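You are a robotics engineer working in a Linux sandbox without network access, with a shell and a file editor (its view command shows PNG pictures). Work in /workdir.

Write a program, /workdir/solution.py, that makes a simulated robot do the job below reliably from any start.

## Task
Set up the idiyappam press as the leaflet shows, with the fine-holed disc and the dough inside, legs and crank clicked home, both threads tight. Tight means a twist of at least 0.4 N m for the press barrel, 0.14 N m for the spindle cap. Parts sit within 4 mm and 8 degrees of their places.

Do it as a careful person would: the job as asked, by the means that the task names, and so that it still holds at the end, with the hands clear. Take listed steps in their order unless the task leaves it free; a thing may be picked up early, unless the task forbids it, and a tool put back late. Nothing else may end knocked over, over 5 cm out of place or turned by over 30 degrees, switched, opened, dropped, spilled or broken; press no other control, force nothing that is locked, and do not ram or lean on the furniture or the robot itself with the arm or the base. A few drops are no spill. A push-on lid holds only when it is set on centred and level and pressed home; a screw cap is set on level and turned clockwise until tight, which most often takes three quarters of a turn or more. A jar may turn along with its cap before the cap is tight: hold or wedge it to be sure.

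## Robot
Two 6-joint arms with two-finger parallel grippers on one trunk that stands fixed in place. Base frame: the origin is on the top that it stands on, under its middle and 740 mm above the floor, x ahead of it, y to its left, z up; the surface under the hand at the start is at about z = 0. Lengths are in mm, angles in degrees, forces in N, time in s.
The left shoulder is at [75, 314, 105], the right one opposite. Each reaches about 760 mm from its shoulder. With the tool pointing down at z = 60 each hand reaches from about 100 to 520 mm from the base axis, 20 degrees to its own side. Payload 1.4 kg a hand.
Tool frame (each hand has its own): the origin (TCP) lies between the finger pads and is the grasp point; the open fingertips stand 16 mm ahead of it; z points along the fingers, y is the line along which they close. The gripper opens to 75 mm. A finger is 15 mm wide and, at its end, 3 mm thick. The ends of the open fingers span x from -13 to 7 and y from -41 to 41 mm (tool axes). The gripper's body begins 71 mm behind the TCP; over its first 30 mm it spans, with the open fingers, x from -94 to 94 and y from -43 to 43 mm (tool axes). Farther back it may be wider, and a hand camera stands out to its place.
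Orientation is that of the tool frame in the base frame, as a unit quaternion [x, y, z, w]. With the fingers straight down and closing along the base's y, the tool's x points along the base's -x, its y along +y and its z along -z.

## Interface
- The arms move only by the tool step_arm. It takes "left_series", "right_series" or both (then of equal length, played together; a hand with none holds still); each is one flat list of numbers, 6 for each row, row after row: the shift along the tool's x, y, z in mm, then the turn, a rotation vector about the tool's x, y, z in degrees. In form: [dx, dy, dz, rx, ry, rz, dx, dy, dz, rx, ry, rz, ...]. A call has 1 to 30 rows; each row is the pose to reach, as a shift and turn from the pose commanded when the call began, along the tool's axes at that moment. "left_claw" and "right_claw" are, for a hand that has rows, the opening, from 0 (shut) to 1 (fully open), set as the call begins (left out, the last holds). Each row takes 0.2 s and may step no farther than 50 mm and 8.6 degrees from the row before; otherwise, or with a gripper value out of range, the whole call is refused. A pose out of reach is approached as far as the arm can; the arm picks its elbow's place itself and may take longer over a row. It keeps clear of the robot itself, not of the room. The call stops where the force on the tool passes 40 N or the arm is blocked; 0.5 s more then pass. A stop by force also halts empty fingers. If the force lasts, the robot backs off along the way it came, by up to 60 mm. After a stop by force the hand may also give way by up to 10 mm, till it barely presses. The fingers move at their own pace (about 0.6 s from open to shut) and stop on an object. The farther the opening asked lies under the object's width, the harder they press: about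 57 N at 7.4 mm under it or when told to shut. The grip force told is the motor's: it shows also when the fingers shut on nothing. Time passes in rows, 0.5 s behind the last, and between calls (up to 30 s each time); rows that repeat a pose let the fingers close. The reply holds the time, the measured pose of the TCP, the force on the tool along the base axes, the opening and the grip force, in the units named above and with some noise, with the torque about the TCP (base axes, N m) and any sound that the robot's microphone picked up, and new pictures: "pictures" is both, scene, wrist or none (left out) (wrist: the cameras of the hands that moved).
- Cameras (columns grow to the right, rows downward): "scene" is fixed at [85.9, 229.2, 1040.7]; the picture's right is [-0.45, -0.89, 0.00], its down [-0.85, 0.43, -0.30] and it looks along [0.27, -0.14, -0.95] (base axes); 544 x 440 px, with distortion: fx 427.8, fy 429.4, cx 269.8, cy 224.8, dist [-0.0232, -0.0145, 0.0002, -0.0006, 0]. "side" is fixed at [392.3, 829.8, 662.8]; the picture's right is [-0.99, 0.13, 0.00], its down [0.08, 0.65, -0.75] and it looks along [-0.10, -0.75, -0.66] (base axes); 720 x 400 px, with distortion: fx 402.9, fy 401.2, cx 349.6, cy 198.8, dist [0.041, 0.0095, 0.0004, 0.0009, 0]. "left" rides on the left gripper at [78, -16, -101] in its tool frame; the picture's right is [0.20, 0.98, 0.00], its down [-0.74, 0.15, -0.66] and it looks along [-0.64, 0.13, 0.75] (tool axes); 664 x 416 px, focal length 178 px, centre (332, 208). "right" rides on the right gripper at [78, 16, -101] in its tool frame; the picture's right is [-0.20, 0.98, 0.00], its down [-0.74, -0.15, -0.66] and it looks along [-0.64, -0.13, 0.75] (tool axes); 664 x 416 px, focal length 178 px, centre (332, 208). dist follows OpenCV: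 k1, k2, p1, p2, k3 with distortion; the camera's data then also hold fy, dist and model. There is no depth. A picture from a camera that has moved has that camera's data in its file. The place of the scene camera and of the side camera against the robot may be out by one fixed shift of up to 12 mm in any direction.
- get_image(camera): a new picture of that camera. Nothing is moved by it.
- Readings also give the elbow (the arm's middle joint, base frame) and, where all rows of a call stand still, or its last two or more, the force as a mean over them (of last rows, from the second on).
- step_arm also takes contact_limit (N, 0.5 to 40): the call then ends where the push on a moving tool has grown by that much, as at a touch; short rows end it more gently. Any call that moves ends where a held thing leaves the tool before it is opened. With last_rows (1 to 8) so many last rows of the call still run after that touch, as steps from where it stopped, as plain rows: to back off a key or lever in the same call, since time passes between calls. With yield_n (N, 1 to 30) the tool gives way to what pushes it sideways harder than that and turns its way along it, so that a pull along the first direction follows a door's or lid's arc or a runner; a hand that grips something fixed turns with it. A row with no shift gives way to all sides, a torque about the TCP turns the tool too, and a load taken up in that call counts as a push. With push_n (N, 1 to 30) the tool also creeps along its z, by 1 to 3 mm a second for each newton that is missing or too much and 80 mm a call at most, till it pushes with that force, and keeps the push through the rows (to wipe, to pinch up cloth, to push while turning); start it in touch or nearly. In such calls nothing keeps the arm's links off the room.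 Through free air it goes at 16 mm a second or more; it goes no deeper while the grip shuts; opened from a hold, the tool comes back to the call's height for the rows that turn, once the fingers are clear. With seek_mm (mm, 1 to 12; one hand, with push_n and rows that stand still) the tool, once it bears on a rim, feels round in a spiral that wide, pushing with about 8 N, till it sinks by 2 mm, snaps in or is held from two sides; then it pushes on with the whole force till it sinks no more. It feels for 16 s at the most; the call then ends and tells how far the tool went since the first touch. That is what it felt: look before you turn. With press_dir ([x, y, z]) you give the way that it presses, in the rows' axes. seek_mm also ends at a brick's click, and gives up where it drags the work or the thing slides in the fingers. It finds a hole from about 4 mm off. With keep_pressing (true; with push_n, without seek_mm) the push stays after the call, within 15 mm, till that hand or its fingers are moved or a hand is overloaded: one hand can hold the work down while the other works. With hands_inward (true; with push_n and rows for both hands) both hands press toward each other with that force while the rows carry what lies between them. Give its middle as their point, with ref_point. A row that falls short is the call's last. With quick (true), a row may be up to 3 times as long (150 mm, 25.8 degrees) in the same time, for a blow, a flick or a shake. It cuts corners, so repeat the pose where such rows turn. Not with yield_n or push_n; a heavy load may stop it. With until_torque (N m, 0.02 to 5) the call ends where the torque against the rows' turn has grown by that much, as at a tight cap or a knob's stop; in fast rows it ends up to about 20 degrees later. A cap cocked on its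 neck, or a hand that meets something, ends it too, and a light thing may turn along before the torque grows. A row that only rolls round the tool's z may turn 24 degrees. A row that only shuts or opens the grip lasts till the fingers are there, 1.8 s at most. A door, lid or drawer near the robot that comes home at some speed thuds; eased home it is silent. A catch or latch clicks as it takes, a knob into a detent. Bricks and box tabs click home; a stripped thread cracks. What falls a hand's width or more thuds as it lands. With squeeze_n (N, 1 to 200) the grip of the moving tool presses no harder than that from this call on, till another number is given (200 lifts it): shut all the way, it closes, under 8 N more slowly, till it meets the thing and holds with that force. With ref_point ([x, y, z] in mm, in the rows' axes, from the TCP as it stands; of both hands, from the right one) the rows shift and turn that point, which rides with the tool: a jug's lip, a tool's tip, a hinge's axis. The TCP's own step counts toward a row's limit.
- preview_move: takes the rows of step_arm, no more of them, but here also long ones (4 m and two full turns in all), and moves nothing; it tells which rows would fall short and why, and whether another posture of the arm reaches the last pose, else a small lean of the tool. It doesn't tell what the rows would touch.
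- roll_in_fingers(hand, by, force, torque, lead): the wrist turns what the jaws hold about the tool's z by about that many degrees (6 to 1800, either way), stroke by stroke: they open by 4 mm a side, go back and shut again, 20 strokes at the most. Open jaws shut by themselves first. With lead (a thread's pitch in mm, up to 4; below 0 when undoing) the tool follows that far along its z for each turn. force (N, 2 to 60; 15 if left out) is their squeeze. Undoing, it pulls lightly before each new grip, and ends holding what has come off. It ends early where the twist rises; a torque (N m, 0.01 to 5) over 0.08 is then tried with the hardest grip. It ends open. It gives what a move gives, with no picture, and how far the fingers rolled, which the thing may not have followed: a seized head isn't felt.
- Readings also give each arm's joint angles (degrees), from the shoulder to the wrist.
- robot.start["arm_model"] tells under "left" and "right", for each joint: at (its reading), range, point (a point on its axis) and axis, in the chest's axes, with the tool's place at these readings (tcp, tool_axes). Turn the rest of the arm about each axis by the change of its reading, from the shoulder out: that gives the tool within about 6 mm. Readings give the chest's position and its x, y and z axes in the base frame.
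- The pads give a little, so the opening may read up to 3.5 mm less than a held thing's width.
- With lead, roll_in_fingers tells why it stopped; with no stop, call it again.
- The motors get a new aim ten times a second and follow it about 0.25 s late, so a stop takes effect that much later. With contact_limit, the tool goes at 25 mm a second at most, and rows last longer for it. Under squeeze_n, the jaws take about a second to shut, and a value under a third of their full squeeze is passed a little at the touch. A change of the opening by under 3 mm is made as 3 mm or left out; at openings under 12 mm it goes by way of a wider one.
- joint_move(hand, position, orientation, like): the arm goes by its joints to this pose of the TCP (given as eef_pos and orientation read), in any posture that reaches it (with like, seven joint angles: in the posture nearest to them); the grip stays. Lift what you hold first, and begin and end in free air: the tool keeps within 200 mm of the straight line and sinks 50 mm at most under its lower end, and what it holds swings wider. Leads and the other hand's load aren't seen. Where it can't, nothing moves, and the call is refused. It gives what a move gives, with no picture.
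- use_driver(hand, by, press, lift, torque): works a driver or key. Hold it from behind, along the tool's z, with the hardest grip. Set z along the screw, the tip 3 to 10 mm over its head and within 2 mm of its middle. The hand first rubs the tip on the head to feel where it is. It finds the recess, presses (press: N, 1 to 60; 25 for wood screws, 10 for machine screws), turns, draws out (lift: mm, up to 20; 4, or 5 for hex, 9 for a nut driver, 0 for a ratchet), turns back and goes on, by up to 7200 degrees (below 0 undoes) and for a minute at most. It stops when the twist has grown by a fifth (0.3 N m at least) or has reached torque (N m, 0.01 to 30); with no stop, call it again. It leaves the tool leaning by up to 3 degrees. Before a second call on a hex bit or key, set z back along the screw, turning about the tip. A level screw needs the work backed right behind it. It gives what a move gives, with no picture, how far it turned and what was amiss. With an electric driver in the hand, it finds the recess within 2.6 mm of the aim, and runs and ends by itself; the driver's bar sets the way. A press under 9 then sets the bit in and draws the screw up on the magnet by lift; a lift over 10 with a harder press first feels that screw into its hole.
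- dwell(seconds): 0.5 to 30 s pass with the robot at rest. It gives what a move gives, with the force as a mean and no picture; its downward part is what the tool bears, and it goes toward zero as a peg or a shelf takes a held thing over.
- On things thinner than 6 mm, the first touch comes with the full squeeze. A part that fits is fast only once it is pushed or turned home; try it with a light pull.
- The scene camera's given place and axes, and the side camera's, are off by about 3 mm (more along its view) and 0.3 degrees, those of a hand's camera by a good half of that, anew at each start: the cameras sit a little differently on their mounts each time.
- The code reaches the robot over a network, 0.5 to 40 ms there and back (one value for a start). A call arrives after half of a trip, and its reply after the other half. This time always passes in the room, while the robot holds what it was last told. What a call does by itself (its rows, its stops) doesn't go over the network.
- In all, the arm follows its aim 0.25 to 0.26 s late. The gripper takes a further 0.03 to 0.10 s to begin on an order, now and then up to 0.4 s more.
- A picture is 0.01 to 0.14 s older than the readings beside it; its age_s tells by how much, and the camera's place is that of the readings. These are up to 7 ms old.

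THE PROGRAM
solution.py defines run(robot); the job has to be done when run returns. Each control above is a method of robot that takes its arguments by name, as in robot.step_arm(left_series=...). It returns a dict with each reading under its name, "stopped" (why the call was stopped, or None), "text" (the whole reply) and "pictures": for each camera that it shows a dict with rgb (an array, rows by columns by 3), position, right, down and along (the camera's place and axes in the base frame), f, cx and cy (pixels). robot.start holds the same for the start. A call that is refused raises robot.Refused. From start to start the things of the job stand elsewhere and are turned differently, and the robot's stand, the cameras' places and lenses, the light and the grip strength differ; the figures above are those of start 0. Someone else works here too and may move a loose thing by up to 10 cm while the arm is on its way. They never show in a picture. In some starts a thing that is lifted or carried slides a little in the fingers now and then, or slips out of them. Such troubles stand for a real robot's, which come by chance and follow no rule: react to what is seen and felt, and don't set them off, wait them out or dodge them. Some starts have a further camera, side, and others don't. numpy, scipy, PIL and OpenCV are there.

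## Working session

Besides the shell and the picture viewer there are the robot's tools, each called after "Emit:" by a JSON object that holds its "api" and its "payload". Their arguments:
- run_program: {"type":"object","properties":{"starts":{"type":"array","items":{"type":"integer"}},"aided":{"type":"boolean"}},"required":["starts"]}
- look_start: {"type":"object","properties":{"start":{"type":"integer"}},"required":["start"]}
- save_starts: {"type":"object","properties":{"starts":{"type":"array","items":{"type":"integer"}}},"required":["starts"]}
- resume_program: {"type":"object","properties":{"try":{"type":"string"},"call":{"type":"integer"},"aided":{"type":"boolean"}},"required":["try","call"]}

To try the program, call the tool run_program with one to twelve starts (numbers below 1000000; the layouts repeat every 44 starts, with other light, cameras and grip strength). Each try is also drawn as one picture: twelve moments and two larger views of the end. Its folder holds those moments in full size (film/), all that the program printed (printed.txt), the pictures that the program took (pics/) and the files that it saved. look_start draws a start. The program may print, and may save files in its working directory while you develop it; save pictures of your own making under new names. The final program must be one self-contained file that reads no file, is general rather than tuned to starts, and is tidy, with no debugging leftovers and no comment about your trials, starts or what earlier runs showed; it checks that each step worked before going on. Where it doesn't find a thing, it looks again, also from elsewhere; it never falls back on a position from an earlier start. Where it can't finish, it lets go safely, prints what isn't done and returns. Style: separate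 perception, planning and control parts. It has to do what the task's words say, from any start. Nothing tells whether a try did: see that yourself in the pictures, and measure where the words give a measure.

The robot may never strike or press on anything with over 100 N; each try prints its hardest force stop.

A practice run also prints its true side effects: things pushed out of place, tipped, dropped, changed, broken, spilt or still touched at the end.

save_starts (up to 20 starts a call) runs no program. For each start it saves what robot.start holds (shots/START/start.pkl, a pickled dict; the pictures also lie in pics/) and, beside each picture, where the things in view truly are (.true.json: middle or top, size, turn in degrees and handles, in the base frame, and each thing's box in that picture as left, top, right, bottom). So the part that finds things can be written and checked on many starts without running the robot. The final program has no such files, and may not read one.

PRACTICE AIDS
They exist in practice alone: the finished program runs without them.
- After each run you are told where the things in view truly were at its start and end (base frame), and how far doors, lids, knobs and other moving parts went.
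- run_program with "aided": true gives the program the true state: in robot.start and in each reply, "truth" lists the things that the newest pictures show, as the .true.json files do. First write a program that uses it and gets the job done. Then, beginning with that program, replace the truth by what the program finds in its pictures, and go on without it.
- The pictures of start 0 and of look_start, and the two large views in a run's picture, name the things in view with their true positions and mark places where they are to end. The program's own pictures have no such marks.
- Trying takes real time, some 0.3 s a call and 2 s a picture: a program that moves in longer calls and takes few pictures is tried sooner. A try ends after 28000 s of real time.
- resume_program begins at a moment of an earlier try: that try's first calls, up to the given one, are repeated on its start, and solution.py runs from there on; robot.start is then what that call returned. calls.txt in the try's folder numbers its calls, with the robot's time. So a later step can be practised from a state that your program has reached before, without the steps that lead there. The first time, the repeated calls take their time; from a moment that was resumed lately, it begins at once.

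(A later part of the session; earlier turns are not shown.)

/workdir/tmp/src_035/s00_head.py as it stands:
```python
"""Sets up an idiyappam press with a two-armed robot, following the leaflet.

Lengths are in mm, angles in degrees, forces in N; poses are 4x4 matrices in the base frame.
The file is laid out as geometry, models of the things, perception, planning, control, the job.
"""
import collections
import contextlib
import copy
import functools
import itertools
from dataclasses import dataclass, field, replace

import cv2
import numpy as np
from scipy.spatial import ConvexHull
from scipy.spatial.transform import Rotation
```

View /workdir/tmp/a.png

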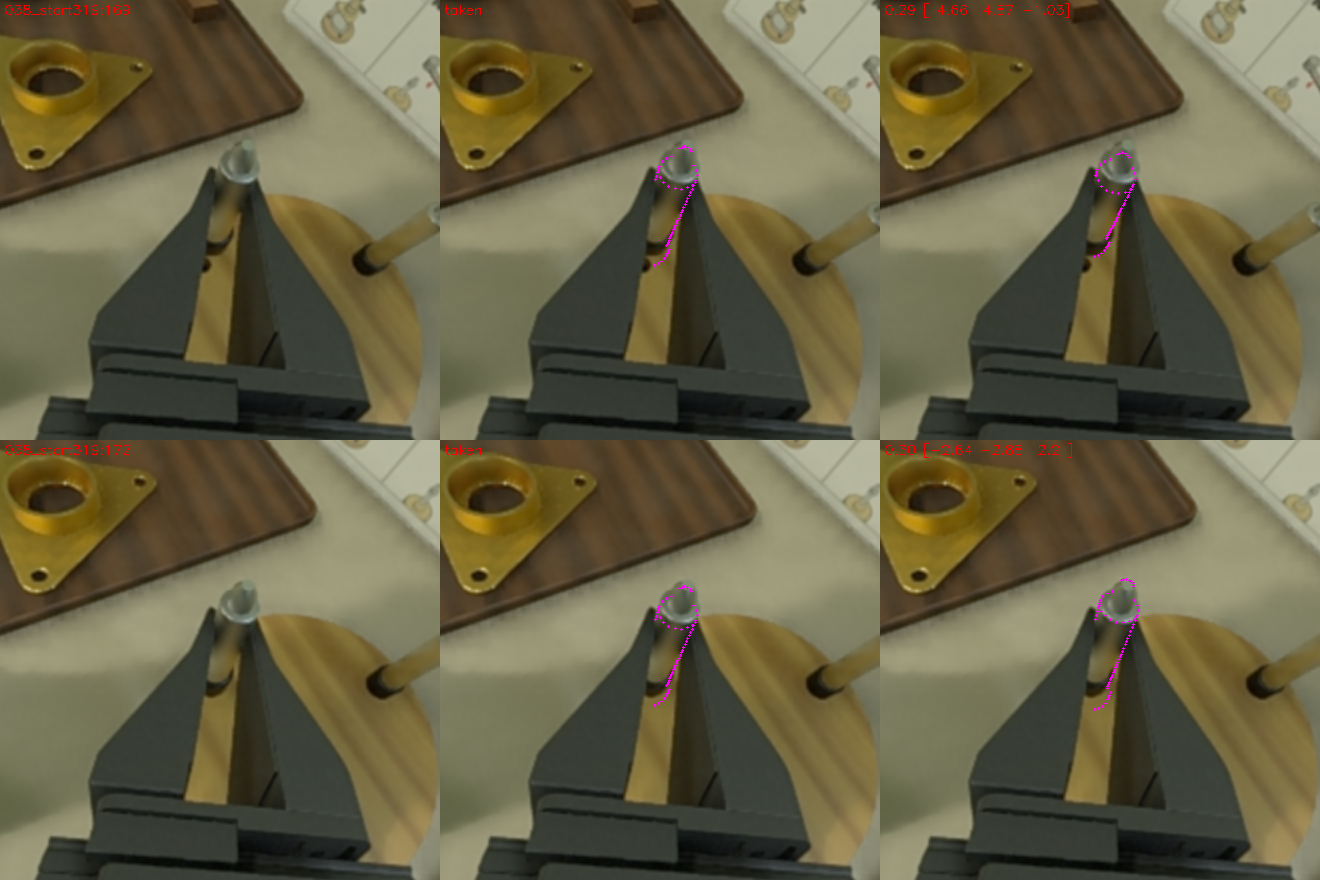

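```bash
cd /workdir && wc -l src/* && cat src/s00_head.py src/s10_geom.py src/s20_models.py
```

```text
    21 src/s00_head.py
   150 src/s10_geom.py
   317 src/s20_models.py
   328 src/s30_vision.py
   162 src/s40_search.py
   309 src/s50_bench.py
   327 src/s60_plan.py
   269 src/s70_control.py
   339 src/s80_job.py
  2222 total
"""Sets up an idiyappam press with a two-armed robot, following the leaflet.

The things are found by fitting the outlines of simple solids to the pictures. The same fit
learns the errors of the cameras and the arms, first from a look round the table and then anew
from a close view before each grip and each insertion. A step counts as done when it has been
seen, heard or felt to be; after a setback the table is looked over again and the step repeated.

Lengths are in mm, angles in degrees, forces in N; poses are 4x4 matrices in the base frame.
The file is laid out as geometry, models of the things, perception, planning, control, the job.
"""
import collections
import contextlib
import copy
import functools
import itertools
from dataclasses import dataclass, field, replace

import cv2
import numpy as np
from scipy.spatial import ConvexHull
from scipy.spatial.transform import Rotation
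# ======================================================================================
# Geometry and kinematics
# ======================================================================================

UP = np.array([0.0, 0.0, 1.0])


def rot(vector):
    """Rotation matrix of a rotation vector given in degrees."""
    return cv2.Rodrigues(np.radians(np.asarray(vector, float)))[0]


def rotvec(matrix):
    return Rotation.from_matrix(matrix[:3, :3]).as_rotvec(degrees=True)


def pose(place=(0, 0, 0), turn=None):
    matrix = np.eye(4)
    matrix[:3, 3] = place
    if turn is not None:
        matrix[:3, :3] = turn
    return matrix


def upright(place, yaw=0.0):
    return pose(place, rot([0, 0, yaw]))


def inverse(matrix):
    return pose(-matrix[:3, :3].T @ matrix[:3, 3], matrix[:3, :3].T)


def apply(matrix, points):
    return np.asarray(points, float) @ matrix[:3, :3].T + matrix[:3, 3]


def shifted(matrix, shift):
    return pose(shift) @ matrix


def turn_about(pivot, vector):
    """The motion that turns space about a point."""
    turn = rot(vector)
    return pose(pivot - turn @ pivot, turn)


def yaw_of(matrix):
    return np.degrees(np.arctan2(matrix[1, 0] - matrix[0, 1], matrix[0, 0] + matrix[1, 1]))


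def lean_of(matrix):
    return np.degrees(np.arccos(np.clip(matrix[2, 2], -1, 1)))


def bearing(vector):
    return np.degrees(np.arctan2(vector[1], vector[0]))


def polar(radius, angle, z=0.0):
    return np.array([radius * np.cos(np.radians(angle)), radius * np.sin(np.radians(angle)), z])


def wrap(angle, period=360.0):
    return (angle + period / 2) % period - period / 2


def norm(vector):
    return np.linalg.norm(vector, axis=-1)


def tool_turn(heading, tilt):
    """Fingers closing level, leaning from straight down toward the heading by the tilt."""
    return rot([0, 0, heading]) @ rot([0, 180 - tilt, 0])


def heading_of(tool):
    return bearing(tool[:3, 1]) - 90


def tilt_of(tool):
    return bearing((-tool[2, 2], -tool[2, 0]))


class Kinematics:
    """One arm: base yaw, three parallel pitch joints, wrist yaw and wrist roll."""

    SHOULDER, UPPER_ARM, FOREARM, WRIST = (20, 0, 0), (0, 0, 264), (245, 0, 60), (74, 0, 0)
    TCP = np.array([44.0, 0.0, 166.3])
    FLANGE = rot([0, 90, 0])
    LOW = np.array([-148.0, -88, -66, -88, -88, -118])
    HIGH = np.array([148.0, 118, 85, 88, 88, 118])
    MASSES = (1.4, 1.0, 0.45, 0.35, 0.7)

    def __init__(self, base):
        self.base = np.asarray(base, float)

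    def chain(self, q):
        """Points on the joints' axes, the axes, and the tool's pose."""
        points, axes = [self.base], [UP]
        turn, place = rot([0, 0, q[0]]), self.base
        for link, angle in zip((self.SHOULDER, self.UPPER_ARM, self.FOREARM), q[1:4]):
            place = place + turn @ link
            points.append(place)
            axes.append(turn[:, 1])
            turn = turn @ rot([0, angle, 0])
        place = place + turn @ self.WRIST
        points += [place, place]
        axes.append(-turn[:, 2])
        turn = turn @ rot([0, 0, -q[4]])
        axes.append(turn[:, 0])
        turn = turn @ rot([q[5], 0, 0]) @ self.FLANGE
        return np.array(points), np.array(axes), pose(place + turn @ self.TCP, turn)

    def tool(self, q):
        return self.chain(q)[2]

    def jacobian(self, q, point):
        """Shift (mm) of a point on the tool and turn (degrees) for a degree of each joint."""
        points, axes, _ = self.chain(q)
        return np.vstack([np.radians(np.cross(axes, point - points).T), axes.T])

    def joints(self, tool):
        """Joint angles for a pose; beyond reach the elbow comes out straight, past its limit."""
        wrist = apply(tool, -self.TCP) - self.base
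        yaw = bearing(wrist)
        hand = rot([0, 0, -yaw]) @ tool[:3, :3] @ self.FLANGE.T
        pitch = np.arctan2(-hand[2, 0], hand[0, 0])
        out = np.hypot(*wrist[:2]) - self.SHOULDER[0] - self.WRIST[0] * np.cos(pitch)
        up = wrist[2] + self.WRIST[0] * np.sin(pitch)
        upper, fore, span = self.UPPER_ARM[2], norm(self.FOREARM), np.hypot(out, up)
        bend = np.arccos(np.clip((upper ** 2 + span ** 2 - fore ** 2) / (2 * upper * span), -1, 1))
        shoulder = np.pi / 2 - np.arctan2(up, out) - bend
        forearm = (np.arctan2(self.FOREARM[2], self.FOREARM[0])
                   - np.arctan2(up - upper * np.cos(shoulder), out - upper * np.sin(shoulder)))
        return np.r_[yaw, np.degrees([shoulder, forearm - shoulder, pitch - forearm,
                                      -np.arcsin(np.clip(hand[1, 0], -1, 1)),
                                      np.arctan2(-hand[1, 2], hand[1, 1])])]

    def margin(self, q):
        """Degrees to the nearest joint limit."""
        return min((q - self.LOW).min(), (self.HIGH - q).min())

    def gravity(self, q, load=0.0):
        """Torques (N m) that the arm's weight, and a load (kg) at the TCP, put on the joints."""
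        points, axes, tool = self.chain(q)
        centres = [*(points[1:4] + points[2:5]) / 2, points[4], apply(tool, (-35, 0, -85))]
        weights = [*zip(range(1, 6), self.MASSES, centres), (5, load, tool[:3, 3])]
        lever = np.cross(UP, axes)
        return np.array([sum(-9.81e-3 * mass * (centre - points[j]) @ lever[j]
                             for link, mass, centre in weights if link >= j) for j in range(6)])
# ======================================================================================
# Models of the things: convex solids in each thing's own frame, z up from its foot
# ======================================================================================

LEG_CIRCLE = 62.0
LEG_SPOTS = [polar(LEG_CIRCLE, angle) for angle in (90, 210, 330)]


class Hull:
    """A convex solid that hides what lies behind it and stands in the way."""

    def __init__(self, corners, grown=0.0):
        self.corners = np.asarray(corners, float)
        self.planes = np.unique(ConvexHull(self.corners).equations.round(3), axis=0)
        self.planes[:, 3] -= grown
        self.centre = (self.corners.min(0) + self.corners.max(0)) / 2
        self.radius = norm(self.corners - self.centre).max() + max(grown, 0.0)

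    def hides(self, eye, points):
        rays = points - eye
        along = ((self.centre - eye) @ rays.T / (rays ** 2).sum(1)).clip(0, 1)
        hidden = norm(eye + along[:, None] * rays - self.centre) < self.radius
        if hidden.any():
            slope = rays[hidden] @ self.planes[:, :3].T
            slope[slope == 0] = 1e-9
            cut = -(self.planes[:, :3] @ eye + self.planes[:, 3]) / slope
            enter = np.where(slope < 0, cut, 0).max(1)
            hidden[hidden] = enter < np.where(slope > 0, cut, 1).min(1).clip(max=1)
        return hidden

    def distance(self, points):
        """How far the points lie outside at the least; below zero inside."""
        return (points @ self.planes[:, :3].T + self.planes[:, 3]).max(-1)


class Cup(Hull):
    """A round solid with a bore, into which one can look from above."""

    def __init__(self, corners, grown, bore):
        super().__init__(corners, grown)
        self.bore, self.top = bore, self.corners[:, 2].max()

    def hides(self, eye, points):
        share = (eye[2] - self.top) / np.maximum(eye[2] - points[:, 2:], 1e-6)
        through = ((norm((eye + share * (points - eye))[:, :2]) < self.bore - 0.5)
                   & (norm(points[:, :2]) < self.bore) & (eye[2] > self.top))
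        return super().hides(eye, points) & ~through


class Prism:
    """A convex polygon (or a single point) rounded by a radius and drawn up from z0 to z1."""

    def __init__(self, radius, z0, z1, colour=None, corners=((0, 0),), foot_radius=None,
                 frame=np.eye(4), edges="top foot sides", bore=None):
        self.radius, self.z0, self.z1, self.colour = radius, z0, z1, colour
        self.foot_radius = foot_radius or radius
        self.frame, self.edges = frame, edges
        self.corners = np.array([(x, y, 0.0) for x, y, *_ in corners])
        core, normal = self.outline(max(radius / 4, 1.0), straights=False)
        rims = apply(frame, np.vstack(self.rims(core, normal)))
        self.hull = Cup(rims, -0.4, bore) if bore else Hull(rims, -0.4)
        self.skin = self.skin_points(6.0, bore)

    def outline(self, step, straights=True):
        """Core points and outward normals round the outline, counterclockwise."""
        count, core, angles = len(self.corners), [], []
        for i, corner in enumerate(self.corners):
            ahead = self.corners[(i + 1) % count] - corner
            first = bearing(corner - self.corners[i - 1]) - 90
            sweep = (bearing(ahead) - 90 - first) % 360 or 360
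            steps = max(int(np.radians(sweep) * self.radius / step), int(sweep / 24), 2)
            core += [corner] * steps
            angles += list(first + sweep * np.arange(steps) / steps)
            steps = int(np.ceil(norm(ahead) / step)) if straights else int(count > 1)
            core += [corner + ahead * k / steps for k in range(steps)]
            angles += [first + sweep] * steps
        angles = np.radians(angles)
        return np.array(core), np.c_[np.cos(angles), np.sin(angles), 0 * angles]

    def rims(self, core, normal):
        return (core + normal * self.foot_radius + UP * self.z0,
                core + normal * self.radius + UP * self.z1)

    def skin_points(self, step, bore):
        """Points over the sides and the top."""
        foot, top = self.rims(*self.outline(step))
        middle = top.mean(0)
        rings = [foot + (top - foot) * share
                 for share in np.linspace(0, 1, 2 + int((self.z1 - self.z0) / step))]
        shares = [bore / self.radius] if bore else np.arange(0, 1, 2 * step / norm(top - middle).max())
        rings += [middle + (top[::2] - middle) * share for share in shares]
        return apply(self.frame, np.vstack(rings))

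    def contour(self, eye, step):
        """Points and tangents of the outline as seen from an eye."""
        eye = apply(inverse(self.frame), eye)
        core, normal = self.outline(step)
        foot, top = self.rims(core, normal)
        flare = (self.radius - self.foot_radius) / (self.z1 - self.z0)
        facing = ((eye - top) * (normal - flare * UP)).sum(1)
        tangent = np.cross(UP, normal)
        points, tangents = [np.zeros((0, 3))], [np.zeros((0, 3))]
        for name, rim, face_seen in (("top", top, eye[2] > self.z1), ("foot", foot, eye[2] < self.z0)):
            if name in self.edges:
                keep = (facing > 0) != face_seen
                if name == "top" and "crease" in self.edges:
                    keep |= facing > 0
                points.append(rim[keep])
                tangents.append(tangent[keep])
        if "sides" in self.edges:
            count = int((self.z1 - self.z0) / step)
            for i in np.flatnonzero((facing > 0) != (np.roll(facing, 1) > 0)):
                share = facing[i] / (facing[i] - facing[i - 1])
                between = normal[i] + share * (normal[i - 1] - normal[i])
                low, high = self.rims(core[i], between / norm(between))
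                points.append(low + np.outer((np.arange(count) + 0.5) / max(count, 1), high - low))
                tangents.append(np.tile((high - low) / norm(high - low), (count, 1)))
        return apply(self.frame, np.vstack(points)), np.vstack(tangents) @ self.frame[:3, :3].T

    def surface(self, count):
        """Points spread through the solid, which show its colour from any side."""
        core, normal = self.outline(max(self.radius / 3, 1.0))
        pick = np.linspace(0, len(core), count, endpoint=False).astype(int)
        spread = (np.arange(count) * 0.618) % 1
        rise = 0.15 + 0.8 * ((np.arange(count) * 0.382 + 0.3) % 1)
        middle = self.corners.mean(0)
        rim = core[pick] + normal[pick] * self.radius
        points = middle + (rim - middle) * (0.5 + 0.35 * spread[:, None])
        return apply(self.frame, points + np.outer(self.z0 + rise * (self.z1 - self.z0), UP))


@dataclass
class Shape:
    solids: list
    holes: list = field(default_factory=list)      # (x, y, z, radius) of circles seen from above
    period: float = 0.0                            # yaw after which it looks the same; 0 if round

    def contour(self, eye, step):
        """Points and tangents of the outline that an eye sees, and the feature each belongs to."""
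        parts = [solid.contour(eye, step) for solid in self.solids]
        for x, y, z, radius in self.holes:
            if eye[2] > z + 0.1 * np.hypot(eye[0] - x, eye[1] - y):
                count = max(int(2 * np.pi * radius / step), 20)
                angles = np.arange(count) * 2 * np.pi / count
                normal = np.c_[np.cos(angles), np.sin(angles), 0 * angles]
                parts.append((normal * radius + (x, y, z), np.cross(UP, normal)))
        source = np.repeat(np.arange(len(parts)), [len(points) for points, _ in parts])
        points, tangents = (np.vstack(arrays) for arrays in zip(*parts))
        seen = ~np.any([solid.hull.hides(eye, points) for solid in self.solids], axis=0)
        return points[seen], tangents[seen], source[seen]

    def core(self):
        """The part of the shape that is round about the axis of its first round solid."""
        round_ones = [s for s in self.solids if len(s.corners) == 1 and s.frame[2, 2] == 1]
        axis = round_ones[0].corners[0]
        return Shape([solid for solid in round_ones if norm(solid.corners[0] - axis) < 1],
                     [hole for hole in self.holes if norm(hole[:2] - axis[:2]) < 1]), axis


def box_corners(half_x, half_y):
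    return [(half_x, half_y), (-half_x, half_y), (-half_x, -half_y), (half_x, -half_y)]


SHAPES = {
    "tray": Shape([Prism(14.8, 1.8, 10.7, "dark", box_corners(135, 120))], period=180),
    "leg stand": Shape([Prism(2, 0, 20, corners=box_corners(24, 10))]),
    "disc stand": Shape([Prism(16, 0, 14)]),
    "board": Shape([Prism(81.8, 0.8, 20, "yellow")],
                   [(x, y, 20, 5.2) for x, y, _ in LEG_SPOTS], period=120),
    "leg": Shape([Prism(5, 0, 13.4, edges=""), Prism(9.1, 13.4, 23.5, "black", edges="sides foot"),
                  Prism(6.95, 23.5, 82.7, edges="sides top crease"),
                  Prism(2.4, 82.7, 93.8, foot_radius=4.8, edges="top")]),
    "lying leg": Shape([Prism(4, 0, 13.4, "pale", edges="sides"),
                        Prism(9.1, 13.4, 23.5, "black", edges="top foot sides crease"),
                        Prism(6.95, 23.5, 82.7, "pale", edges="sides"),
                        Prism(2.4, 82.7, 93.8, foot_radius=4.8, edges="top")]),
    "dish": Shape([Prism(49.3, 0, 18.8, "pale", foot_radius=44.5, edges="top crease", bore=48.5)],
                  [(0, 0, 18.9, 47.5)]),
    "bracket": Shape([Prism(12, 0, 4.5, "yellow", LEG_SPOTS, edges="top crease"),
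                      Prism(29, 4.5, 21, "yellow", edges="top crease sides", bore=26)],
                     [(x, y, 4.5, 4.8) for x, y, _ in LEG_SPOTS] + [(0, 0, 21, 26)], period=120),
    "disc": Shape([Prism(23.85, 0, 4, "yellow", edges="top crease")]),
    "barrel": Shape([Prism(24, 0, 78.7, "yellow", edges="top sides", bore=20.7),
                     Prism(7.3, 32, 65.5, "dark", frame=pose((0, 0, 52), rot([0, 90, 0])),
                           edges="top sides")], [(0, 0, 79.2, 20.7)], period=360),
    "dough": Shape([Prism(19.1, 3.5, 51, "pale")]),
    "squeezed dough": Shape([Prism(15.5, 3.5, 51, "pale", [(3.6, 0), (-3.6, 0)])]),
    "piston": Shape([Prism(20, 0, 8.5, "yellow", edges="top crease"),
                     Prism(6.3, 8.5, 23.2, "yellow", edges="top sides")]),
    "cap": Shape([Prism(29, 0, 14, "yellow", edges="top crease"),
                  Prism(10.6, 16, 24, "yellow", edges="foot sides"), Prism(5, 24, 54, edges="sides"),
                  Prism(8, 54, 57.5, edges="top foot"), Prism(4.2, 57.5, 69, edges="top sides")]),
    "crank": Shape([Prism(9.15, 12, 36, "red", [(56, 0)], edges="top sides"),
                    Prism(10.5, 0, 16, "pale", edges="top crease sides"),
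                    Prism(5.5, 0, 3, None, [(10, 0), (56, 0)], edges="top")], period=360),
}


@dataclass(eq=False)
class Thing:
    kind: str
    pose: np.ndarray

    @property
    def shape(self):
        return SHAPES["lying leg" if self.kind == "leg" and self.fallen else self.kind]

    @property
    def place(self):
        return self.pose[:3, 3].copy()

    @property
    def fallen(self):
        return lean_of(self.pose) > 45

    def hulls(self):
        if self.kind == "tray":
            return []
        return [(solid.hull, self.pose) for solid in self.shape.solids]

    def skin(self):
        if self.kind == "tray":
            solid = self.shape.solids[0]
            core, normal = solid.outline(6.0)
            return apply(self.pose, core + normal * (solid.radius - 3) + solid.z1 * UP)
        return apply(self.pose, np.vstack([solid.skin for solid in self.shape.solids]))

    def overlaps(self, other):
        """Whether the two would take up the same room."""
        return any((hull.distance(apply(inverse(frame), b.skin())) < 1).mean() > 0.15
                   for a, b in ((self, other), (other, self)) for hull, frame in a.hulls())


@dataclass(frozen=True)
class Handling:
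    """How a part is gripped, and the heights of its foot over the table as it goes in."""

    height: float              # of the tool's tip over the foot
    width: float               # between the shut fingers
    opening: float             # of the fingers as they come
    parting: float             # of the fingers as they leave
    mass: float                # kg
    entry: float               # where it first meets the press
    inside: float              # below which it is safe to let it go
    let_go: float              # where the fingers part
    home: float                # where it ends
    push: int = 0              # the most that it is pushed with
    squeeze: float = 200.0
    offset: float = 0.0        # of the grip from the axis
    flare: float = 0.0         # of the wall that is gripped


HANDLING = {
    "leg": Handling(68, 13, 40, 36, 0.10, 20, 15, 7, 7, push=20),
    "dish": Handling(14, 2.0, 25, 14, 0.06, 101, 32, 20, 20, push=3, offset=48, flare=9),
    "bracket": Handling(16, 57.3, 75, 75, 0.40, 101, 96, 90, 90, push=8),
    "disc": Handling(5, 45.6, 62, 58, 0.05, 113, 119, 113.5, 95),
    "barrel": Handling(72, 47, 68, 68, 0.30, 111, 108, 105, 99, push=12),
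    "dough": Handling(46, 31.5, 55, 48, 0.07, 179, 160, 149, 99, squeeze=4),
    "piston": Handling(19, 12, 30, 20, 0.13, 179, 174, 164, 153, push=6),
    "cap": Handling(11.5, 57.3, 75, 75, 0.20, 179, 178, 175, 169, push=8),
    "crank": Handling(13, 20.5, 42, 40, 0.06, 239, 234, 227, 227, push=27),
}
CLICKING = ("leg", "crank")

Thread = collections.namedtuple("Thread", "twist push")    # N m to be felt; N that hold the press still
THREADS = {"barrel": Thread(0.46, 18.0), "cap": Thread(0.25, 8.0)}
PITCH = 2.0


@dataclass(frozen=True)
class Fall:
    """How a part lies when it has fallen over, and how it is gripped to be stood up."""

    lean: float                # of its axis from upright
    rights_itself: float       # the lean at which it may be let go
    heights: tuple             # of grips along its axis; the first serves to stand it up
    grip: dict                 # what else differs from its usual handling
    rolls: tuple = (0,)        # about its axis, at which it rests
    props: tuple = (0,)        # further leans, with one end propped up on something


FALLS = {
    "leg": Fall(92, 0, (68, 50, 34), dict(opening=30, parting=34), props=(0, 12, -12)),
    "barrel": Fall(90, 6, (72, 32, 14), dict(opening=64), (75, -75)),
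    "dough": Fall(90, 10, (34, 20), dict(opening=52, parting=55)),
    "piston": Fall(133, 57, (4,), dict(width=39, opening=54, parting=62)),
    "cap": Fall(114, 30, (9,), dict(opening=72)),
    "crank": Fall(90, 12, (26,), dict(width=18, opening=34, offset=56), (90, -90)),
}


def resting(kind, yaw, lean, roll):
    """The pose of a leaning part that has its middle over the origin and rests at height zero."""
    turn = Rotation.from_euler("ZYZ", (yaw, lean, roll), degrees=True).as_matrix()
    corners = np.vstack([solid.hull.corners for solid in SHAPES[kind].solids]) @ turn.T
    return pose(-np.r_[(corners.min(0) + corners.max(0))[:2] / 2, corners[:, 2].min()], turn)


def finger_hull(side, grown):
    """A shut finger in the tool frame, on the +y or the -y side."""
    corners = [(7, 16.5, 3), (-8, 16.5, 3), (11, -57, 30), (-62, -35, 20), (-92, -57, 30)]
    return Hull([(x, side * y, z) for x, z, thick in corners for y in (0, thick)], grown)


FINGERS = {(side, grown): finger_hull(side, grown) for side in (1, -1) for grown in (0, 2)}
PALM = [Hull([(x, y, z) for x in (-94, 11) for y in (-48, 48) for z in (-57, -88)], grown=2.0),
        Hull([polar(31, a, z) - (44, 0, 0) for a in range(0, 360, 30) for z in (-88, -215)])]
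CAMERA_STALK = Hull([(x, y, z) for x, y, z in itertools.product((-20, 100), (-30, 30), (-84, -128))])
TIP = np.array([-1.0, 0.0, 10.0])          # the point of the tool that is set on a part's axis
TIP_DEPTH = 8.0                            # how far the fingers reach below it


def gripper_hulls(gap, grown=0):
    """The fingers and the palm in the tool frame."""
    return ([(FINGERS[side, grown], pose((0, side * gap / 2, 0))) for side in (1, -1)]
            + [(hull, np.eye(4)) for hull in PALM])
```

```bash
cd /workdir && cat src/s50_bench.py
```

```text
# ======================================================================================
# Perception: what is known of the table, and keeping it up to date
# ======================================================================================

class Setback(Exception):
    """Something did not go as meant; the step has to be looked at and tried again."""


# How many there are of each part, and the height of its foot as it is laid out on a tray.
KIT = {"bracket": (1, 4), "dish": (1, 4), "barrel": (1, 4), "cap": (1, 4), "disc": (3, 14),
       "piston": (1, 4), "dough": (1, 4), "crank": (1, 4), "leg": (3, 7)}
# What each part goes onto or into, in the leaflet's order.
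HOSTS = {"leg": "board", "dish": "board", "bracket": "board", "disc": "bracket", "barrel": "bracket",
         "dough": "barrel", "piston": "barrel", "cap": "barrel", "crank": "cap"}
TRAY_FLOOR, BOARD_TOP = 4.0, 20.0
PRESS_PLAY = (1.5, 1.5, 0, 0, 0, 2)          # how far the press may shift and turn between two pictures
FOUND = 0.4                                  # match over several views from which a thing counts as found
SEEN = 0.3                                   # match in one view from which a thing counts as still there
GLIMPSED = 0.17                              # the same for a thing that is half hidden
INSIDE = {"dough": GLIMPSED, "disc": SEEN}   # the same for the parts that sit deep in the press
FINE_HOLES = 0.19                            # coarseness below which a disc is the fine-holed one


class Bench:
    """The trays, the press as far as it is built (the board first), and the loose parts."""

    def __init__(self, scene):
        scene.rig.learn_table([scene], grid(WORK_AREA, 20.0))
        quality, board = best_first(standing([scene], "board", grid(WORK_AREA, 4.0), [], 3))[0]
        if quality < FOUND:
            raise Setback("the board is not in sight")
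        board.pose = upright(board.place, wrap(yaw_of(board.pose) + 90, 120) - 90)
        self.trays, self.press, self.loose, self.spares = find_trays([scene]), [board], [], []
        self.holes = sorted(LEG_SPOTS, key=lambda spot: -apply(board.pose, spot)[0])
        self.first_scene = scene
        self.stands = []                   # the wooden blocks on which the legs and the discs are laid out
        self.doubted = set()               # things that were once thought to have been moved
        self.misses = []                   # poses in which the fingers shut on nothing
        fit([scene], self.things, [on_table(thing, 5, 2) for thing in self.things], (3, 2), [scene.rig])

    @property
    def board(self):
        return self.press[0]

    @property
    def things(self):
        return self.trays + self.press + self.loose + self.spares

    def fitted(self, kind):
        return [thing for thing in self.press if thing.kind == kind]

    def without(self, *things):
        return [thing for thing in self.things if thing not in things]

    def on_board(self, thing):
        return norm((thing.place - self.board.place)[:2]) < 80

    def on_stand(self, thing):
        return thing.place[2] > TRAY_FLOOR + 6 and any(norm((thing.place - stand.place)[:2]) < 10
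                                                      for stand in self.stands)

    def extent(self, border):
        points = np.vstack([thing.skin()[:, :2] for thing in (*self.trays, self.board)])
        return np.array([points.min(0) - border, points.max(0) + border])

    def goal(self, kind):
        """The pose that the next part of a kind is to have; of the legs, the farthest goes first."""
        place = self.fitted(HOSTS[kind])[0].place
        if kind == "leg":
            place = next(hole for hole in apply(self.board.pose, self.holes)
                         if all(norm(leg.place - hole) > LEG_CIRCLE for leg in self.fitted(kind)))
        return upright((*place[:2], HANDLING[kind].home), yaw_of(self.board.pose) + 13 * (kind == "barrel"))

    def seat_of(self, part):
        """The pose of a part when it has been let go in its place."""
        how = HANDLING[part.kind]
        height = how.let_go if part.kind in THREADS else how.home
        return upright((*self.goal(part.kind)[:2, 3], height), yaw_of(part.pose))

    def seated(self, kind):
        """A part of a kind as it would sit if it had fallen into its place."""
        return Thing(kind, self.seat_of(Thing(kind, self.board.pose)))

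    def obstacles(self, *left_out):
        """All that stands on the table; a missing part may be sitting in the press."""
        unseen = [self.seated(kind) for kind, host in HOSTS.items()
                  if self.missing(kind) and self.fitted(host)]
        return self.without(*left_out) + self.stands + unseen

    def seat(self, part):
        part.pose = self.seat_of(part)
        self.loose = [thing for thing in self.loose if thing is not part]
        self.press.append(part)

    # ---- the whole table, from many views ----

    def calibrate(self, rig, views, scene):
        """Finds a first estimate of an arm's errors from the outlines of the trays and the board."""
        table = grid(WORK_AREA, 20.0)
        rig.learn_table(views, table[sample(scene.map("pale"), scene.project(table)) > 128])
        marks = self.trays + [self.board]

        def trial(guess):
            rig.errors = guess.copy()
            for view in views:
                view.jitter[:] = 0
                view.update()
            fit(views, marks, [], (60, 45, 30, 20, 12), [rig], jitter=0.3)
            fit(views, marks, [], (8, 5, 3), [rig], jitter=1.0)
            return np.median([match(views, mark) for mark in marks])

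        tried = []
        for guess in [np.zeros(18), *np.random.default_rng(0).normal(size=(10, 18)) * rig.spread * 0.7]:
            tried.append((trial(guess), guess))
            if tried[-1][0] > FOUND + 0.1:
                return
        if trial(best_first(tried)[0][1]) < FOUND:
            raise Setback("a hand's pictures do not agree with the scene camera's")

    def find_trays_again(self, views):
        """Searches for the trays anew, unless the views bear both out."""
        if min(match(views, tray, self.things) for tray in self.trays) < FOUND:
            self.trays = find_trays(views)

    def adjust(self, views, reaches, rigs=()):
        """Fits all things, and the errors of some rigs, to all views at once."""
        freedoms = [on_table(thing, 4, 2) for thing in self.without(*self.press)]
        fit(views, self.things, freedoms + [Freedom(self.press, (4, 4, 0, 0, 0, 2))], reaches, rigs,
            jitter=1.0 if rigs else 2.0)

    def missing(self, kind):
        return KIT[kind][0] - sum(thing.kind == kind for thing in self.things)

    def floors(self, step):
        """Places where a stray part may be: on the table, on the trays, on the board."""
        places = grid(self.extent(100), step)
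        for thing, height in zip((*self.trays, self.board), (TRAY_FLOOR, TRAY_FLOOR, BOARD_TOP)):
            hull = thing.shape.solids[0].hull
            local = apply(inverse(thing.pose), places) * (1, 1, 0) + hull.centre * UP
            places[hull.distance(local) < 0, 2] = height
        return [places[places[:, 2] == height] for height in (0, TRAY_FLOOR, BOARD_TOP)]

    def bare_spots(self):
        """Places on the table itself in the middle, where they are in plain sight."""
        spots, (left, right) = self.floors(30.0)[0], self.trays
        low, high = (WORK_AREA[0, 0], right.place[1]), (self.extent(0)[1, 0], left.place[1])
        return spots[((spots[:, :2] > low) & (spots[:, :2] < high)).all(1)]

    def note_stands(self):
        """Takes it that each leg and each disc lies on a stand, set square on its tray."""
        for thing in self.things:
            if f"{thing.kind} stand" in SHAPES:
                tray = min(self.trays, key=lambda tray: norm(tray.place - thing.place))
                square = upright(thing.place * (1, 1, 0), yaw_of(tray.pose))
                self.stands.append(Thing(f"{thing.kind} stand", square))

    def find_kit(self, views, floors=(), doubt=0.0):
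        """Searches for the missing parts: as they are laid out and, on some floors, as dropped."""
        for kind in filter(self.missing, KIT):
            count, trays = self.missing(kind) + 2, grid(self.extent(20), 4.0) + KIT[kind][1] * UP
            found = standing(views, kind, trays, self.things, count)
            found += [(quality - doubt, thing) for places in floors
                      for quality, thing in dropped(views, kind, places, self.things, count)]
            for quality, thing in best_first(found):
                if (quality > FOUND and self.missing(kind)
                        and not any(map(thing.overlaps, self.loose + self.spares))):
                    (self.spares if kind == "disc" else self.loose).append(thing)

    def choose_disc(self, views):
        """Picks the fine-holed disc out of the spares, unless it is known already."""
        if self.spares and all(thing.kind != "disc" for thing in self.loose + self.press):
            holes = {disc: coarseness(views, disc, self.things) for disc in self.spares}
            finest = min(holes, key=holes.get)
            if holes[finest] < FINE_HOLES:
                self.spares.remove(finest)
                self.loose.append(finest)

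    def take_stock(self, views, scene):
        """Checks everything against new views, and searches for what is no longer where it was."""
        fit(views, self.things, [], (6, 4), jitter=2.0)
        self.find_trays_again(views)
        self.adjust(views, (3, 2))
        if match(views, self.board, self.things) < SEEN:
            found = standing(views, "board", grid(around(self.board.place, 130), 4.0), [], 3)
            self.find_press(views, best_first(found)[0][1].place, range(-180, 180, 10))
        gone = [thing for thing in self.things if match(views, thing, self.things) < FOUND]
        self.loose = [thing for thing in self.loose if thing not in gone]
        self.spares = [thing for thing in self.spares if thing not in gone]
        floors = self.floors(4.0)
        self.find_kit(views, [changed(self.first_scene, scene, places) for places in floors], 0.08)
        self.find_kit(views, floors, 0.18)
        self.adjust(views, (2, 1.5))
        self.choose_disc(views)

    # ---- close up, from one view ----

    def sight(self, view, subjects, spread, held=()):
        """Refits some things and, by what stands around, the view; tells how well they match."""
        landmarks = [thing for thing in self.without(*subjects, *held)
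                     if thing.kind == "tray" or norm((thing.place - view.eye)[:2]) < 300]

        def trial(reaches):
            fit([view], subjects + landmarks, [Freedom(subjects, spread)], reaches, others=held, jitter=3.0)
            return max(match([view], thing, [*self.things, *held]) for thing in subjects)

        return best_fit([view], subjects, trial, ((4, 2.5, 1.5), (8, 5, 3, 1.5)), enough=0.45)

    def sight_part(self, view, part):
        if self.sight(view, [part], (2, 2, 0.3, 0, 0, 3 * (part.fallen or part.shape.period > 0))) < SEEN:
            raise Setback(f"the {part.kind} is not where it was")

    def sight_press(self, view, held=()):
        if self.sight(view, self.press, PRESS_PLAY, held) < SEEN:
            raise Setback("the press is not where it was")

    def sight_neighbours(self, view, part):
        """Checks that nothing in plain sight near a part has been moved."""
        for thing in set(self.loose + self.spares) - self.doubted - {part}:
            if (norm(thing.place - part.place) < 200
                    and view.visible(thing.skin(), self.without(thing)).all()
                    and match([view], thing, self.things) < GLIMPSED):
                self.doubted.add(thing)
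                raise Setback(f"the {thing.kind} has been moved")

    def find_press(self, views, centre, turns):
        """Fits the press anew about a centre, from several guesses of how far it has turned."""
        def trial(turn):
            motion = upright((*centre[:2], 0), turn) @ pose(-self.board.place * (1, 1, 0))
            for thing in self.press:
                thing.pose = motion @ thing.pose
            fit(views, self.press, [Freedom(self.press, (3, 3, 0, 0, 0, 4))], (6, 4, 2.5))
            return sum(match(views, thing, self.things) for thing in self.press)

        best_fit(views, self.press, trial, turns)

    def sight_screwed(self, view, part, centre):
        """Finds the press again after screwing, which may have dragged it round a little."""
        yaw = yaw_of(part.pose)
        self.find_press([view], centre, range(0, -30, -4))
        self.sight_press(view)
        part.pose = upright(part.place, yaw)
        self.sight_part(view, part)

    def sight_fitted(self, view, part, turns=(0,)):
        """Refits a part that sits in the press, and tells how well it matches."""
        flat = part.kind == "dish"
        spread = (2, 2, 0, 0, 0, 0) if flat else (2, 2, 2, 2, 2, 4 * bool(part.shape.period))
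        shifts = [np.zeros(3)] + flat * [polar(4, angle) for angle in range(0, 360, 60)]

        def trial(start):
            part.pose = part.pose @ upright(*start)
            fit([view], [part], [Freedom([part], spread)], (4, 2.5, 1.5), others=self.press)
            return match([view], part, self.press)

        return best_fit([view], [part], trial, itertools.product(shifts, turns))

    def confirm(self, view, part):
        """Checks the part that was seated last; one that has not clicked must show in its place."""
        self.press.remove(part)
        self.sight(view, self.press, PRESS_PLAY, [part])
        seen = Thing(part.kind, self.seat_of(part))
        quality = self.sight_fitted(view, seen)
        off = norm((seen.place - self.seat_of(part)[:3, 3])[:2]) > 2.8
        if quality < INSIDE.get(part.kind, FOUND) and part.kind not in CLICKING:
            raise Setback(f"the {part.kind} does not show in its place")
        if off and part.kind == "dish":
            self.loose.append(seen)
            raise Setback("the dish sits off its place")
        self.seat(part)
        if quality > SEEN and not off and part.kind != "leg":
            part.pose = upright((*seen.place[:2], part.place[2]), yaw_of(seen.pose))

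    def find_inside(self, view, kind):
        """Tells whether a part has fallen into its place; one that has to click is still loose there."""
        part = self.seated(kind)
        turns = np.arange(0, part.shape.period or 1, 15)
        if self.sight_fitted(view, part, turns) < INSIDE.get(kind, FOUND):
            return False
        if kind in CLICKING:
            part.pose = upright(part.place, yaw_of(part.pose))
            self.loose.append(part)
        else:
            self.seat(part)
            self.confirm(view, part)
        return True


def sight_held(view, kind, grip, doubt):
    """Fits a part in the fingers as it was taken, and as it may have slid or swung since.

    A slide must show the more clearly the longer it is, and by a margin unless the grip is in doubt.
    Gives the match and the part's pose in the tool's frame.
    """
    part = Thing("squeezed dough" if kind == "dough" else kind, grip)
    frame = upright(apply(view.tool, TIP), heading_of(view.tool))
    by_wall = np.array([0.8, 0.4, 0.5, 2.6, 1.5, 1.0]) * bool(HANDLING[kind].offset)

    def refit(sink, swing, spread, reach):
        part.pose = frame @ pose(-sink * UP, rot([0, swing, 0])) @ inverse(frame) @ view.tool @ grip
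        fit([view], [part], [Freedom([part], spread + by_wall, frame)], (reach, 2, 1.5))
        return match([view], part), inverse(view.tool) @ part.pose

    def merit(entry):
        return entry[0] - 0.008 * norm(apply(entry[1] @ inverse(grip), TIP) - TIP)

    steady = refit(0, 0, (0.6, 0.3, 0.5, 0.4, 1, 0.5), 2.5)
    slid = max((refit(sink, swing, (1.2, 0.3, 1.5, 0.4, 2, 2.5), 4)
                for sink in (1, 4, 7, 11) for swing in (0, -5, 5, -11, 11)), key=merit)
    return slid if merit(slid) > steady[0] + (0.0 if doubt else 0.03) else steady
```

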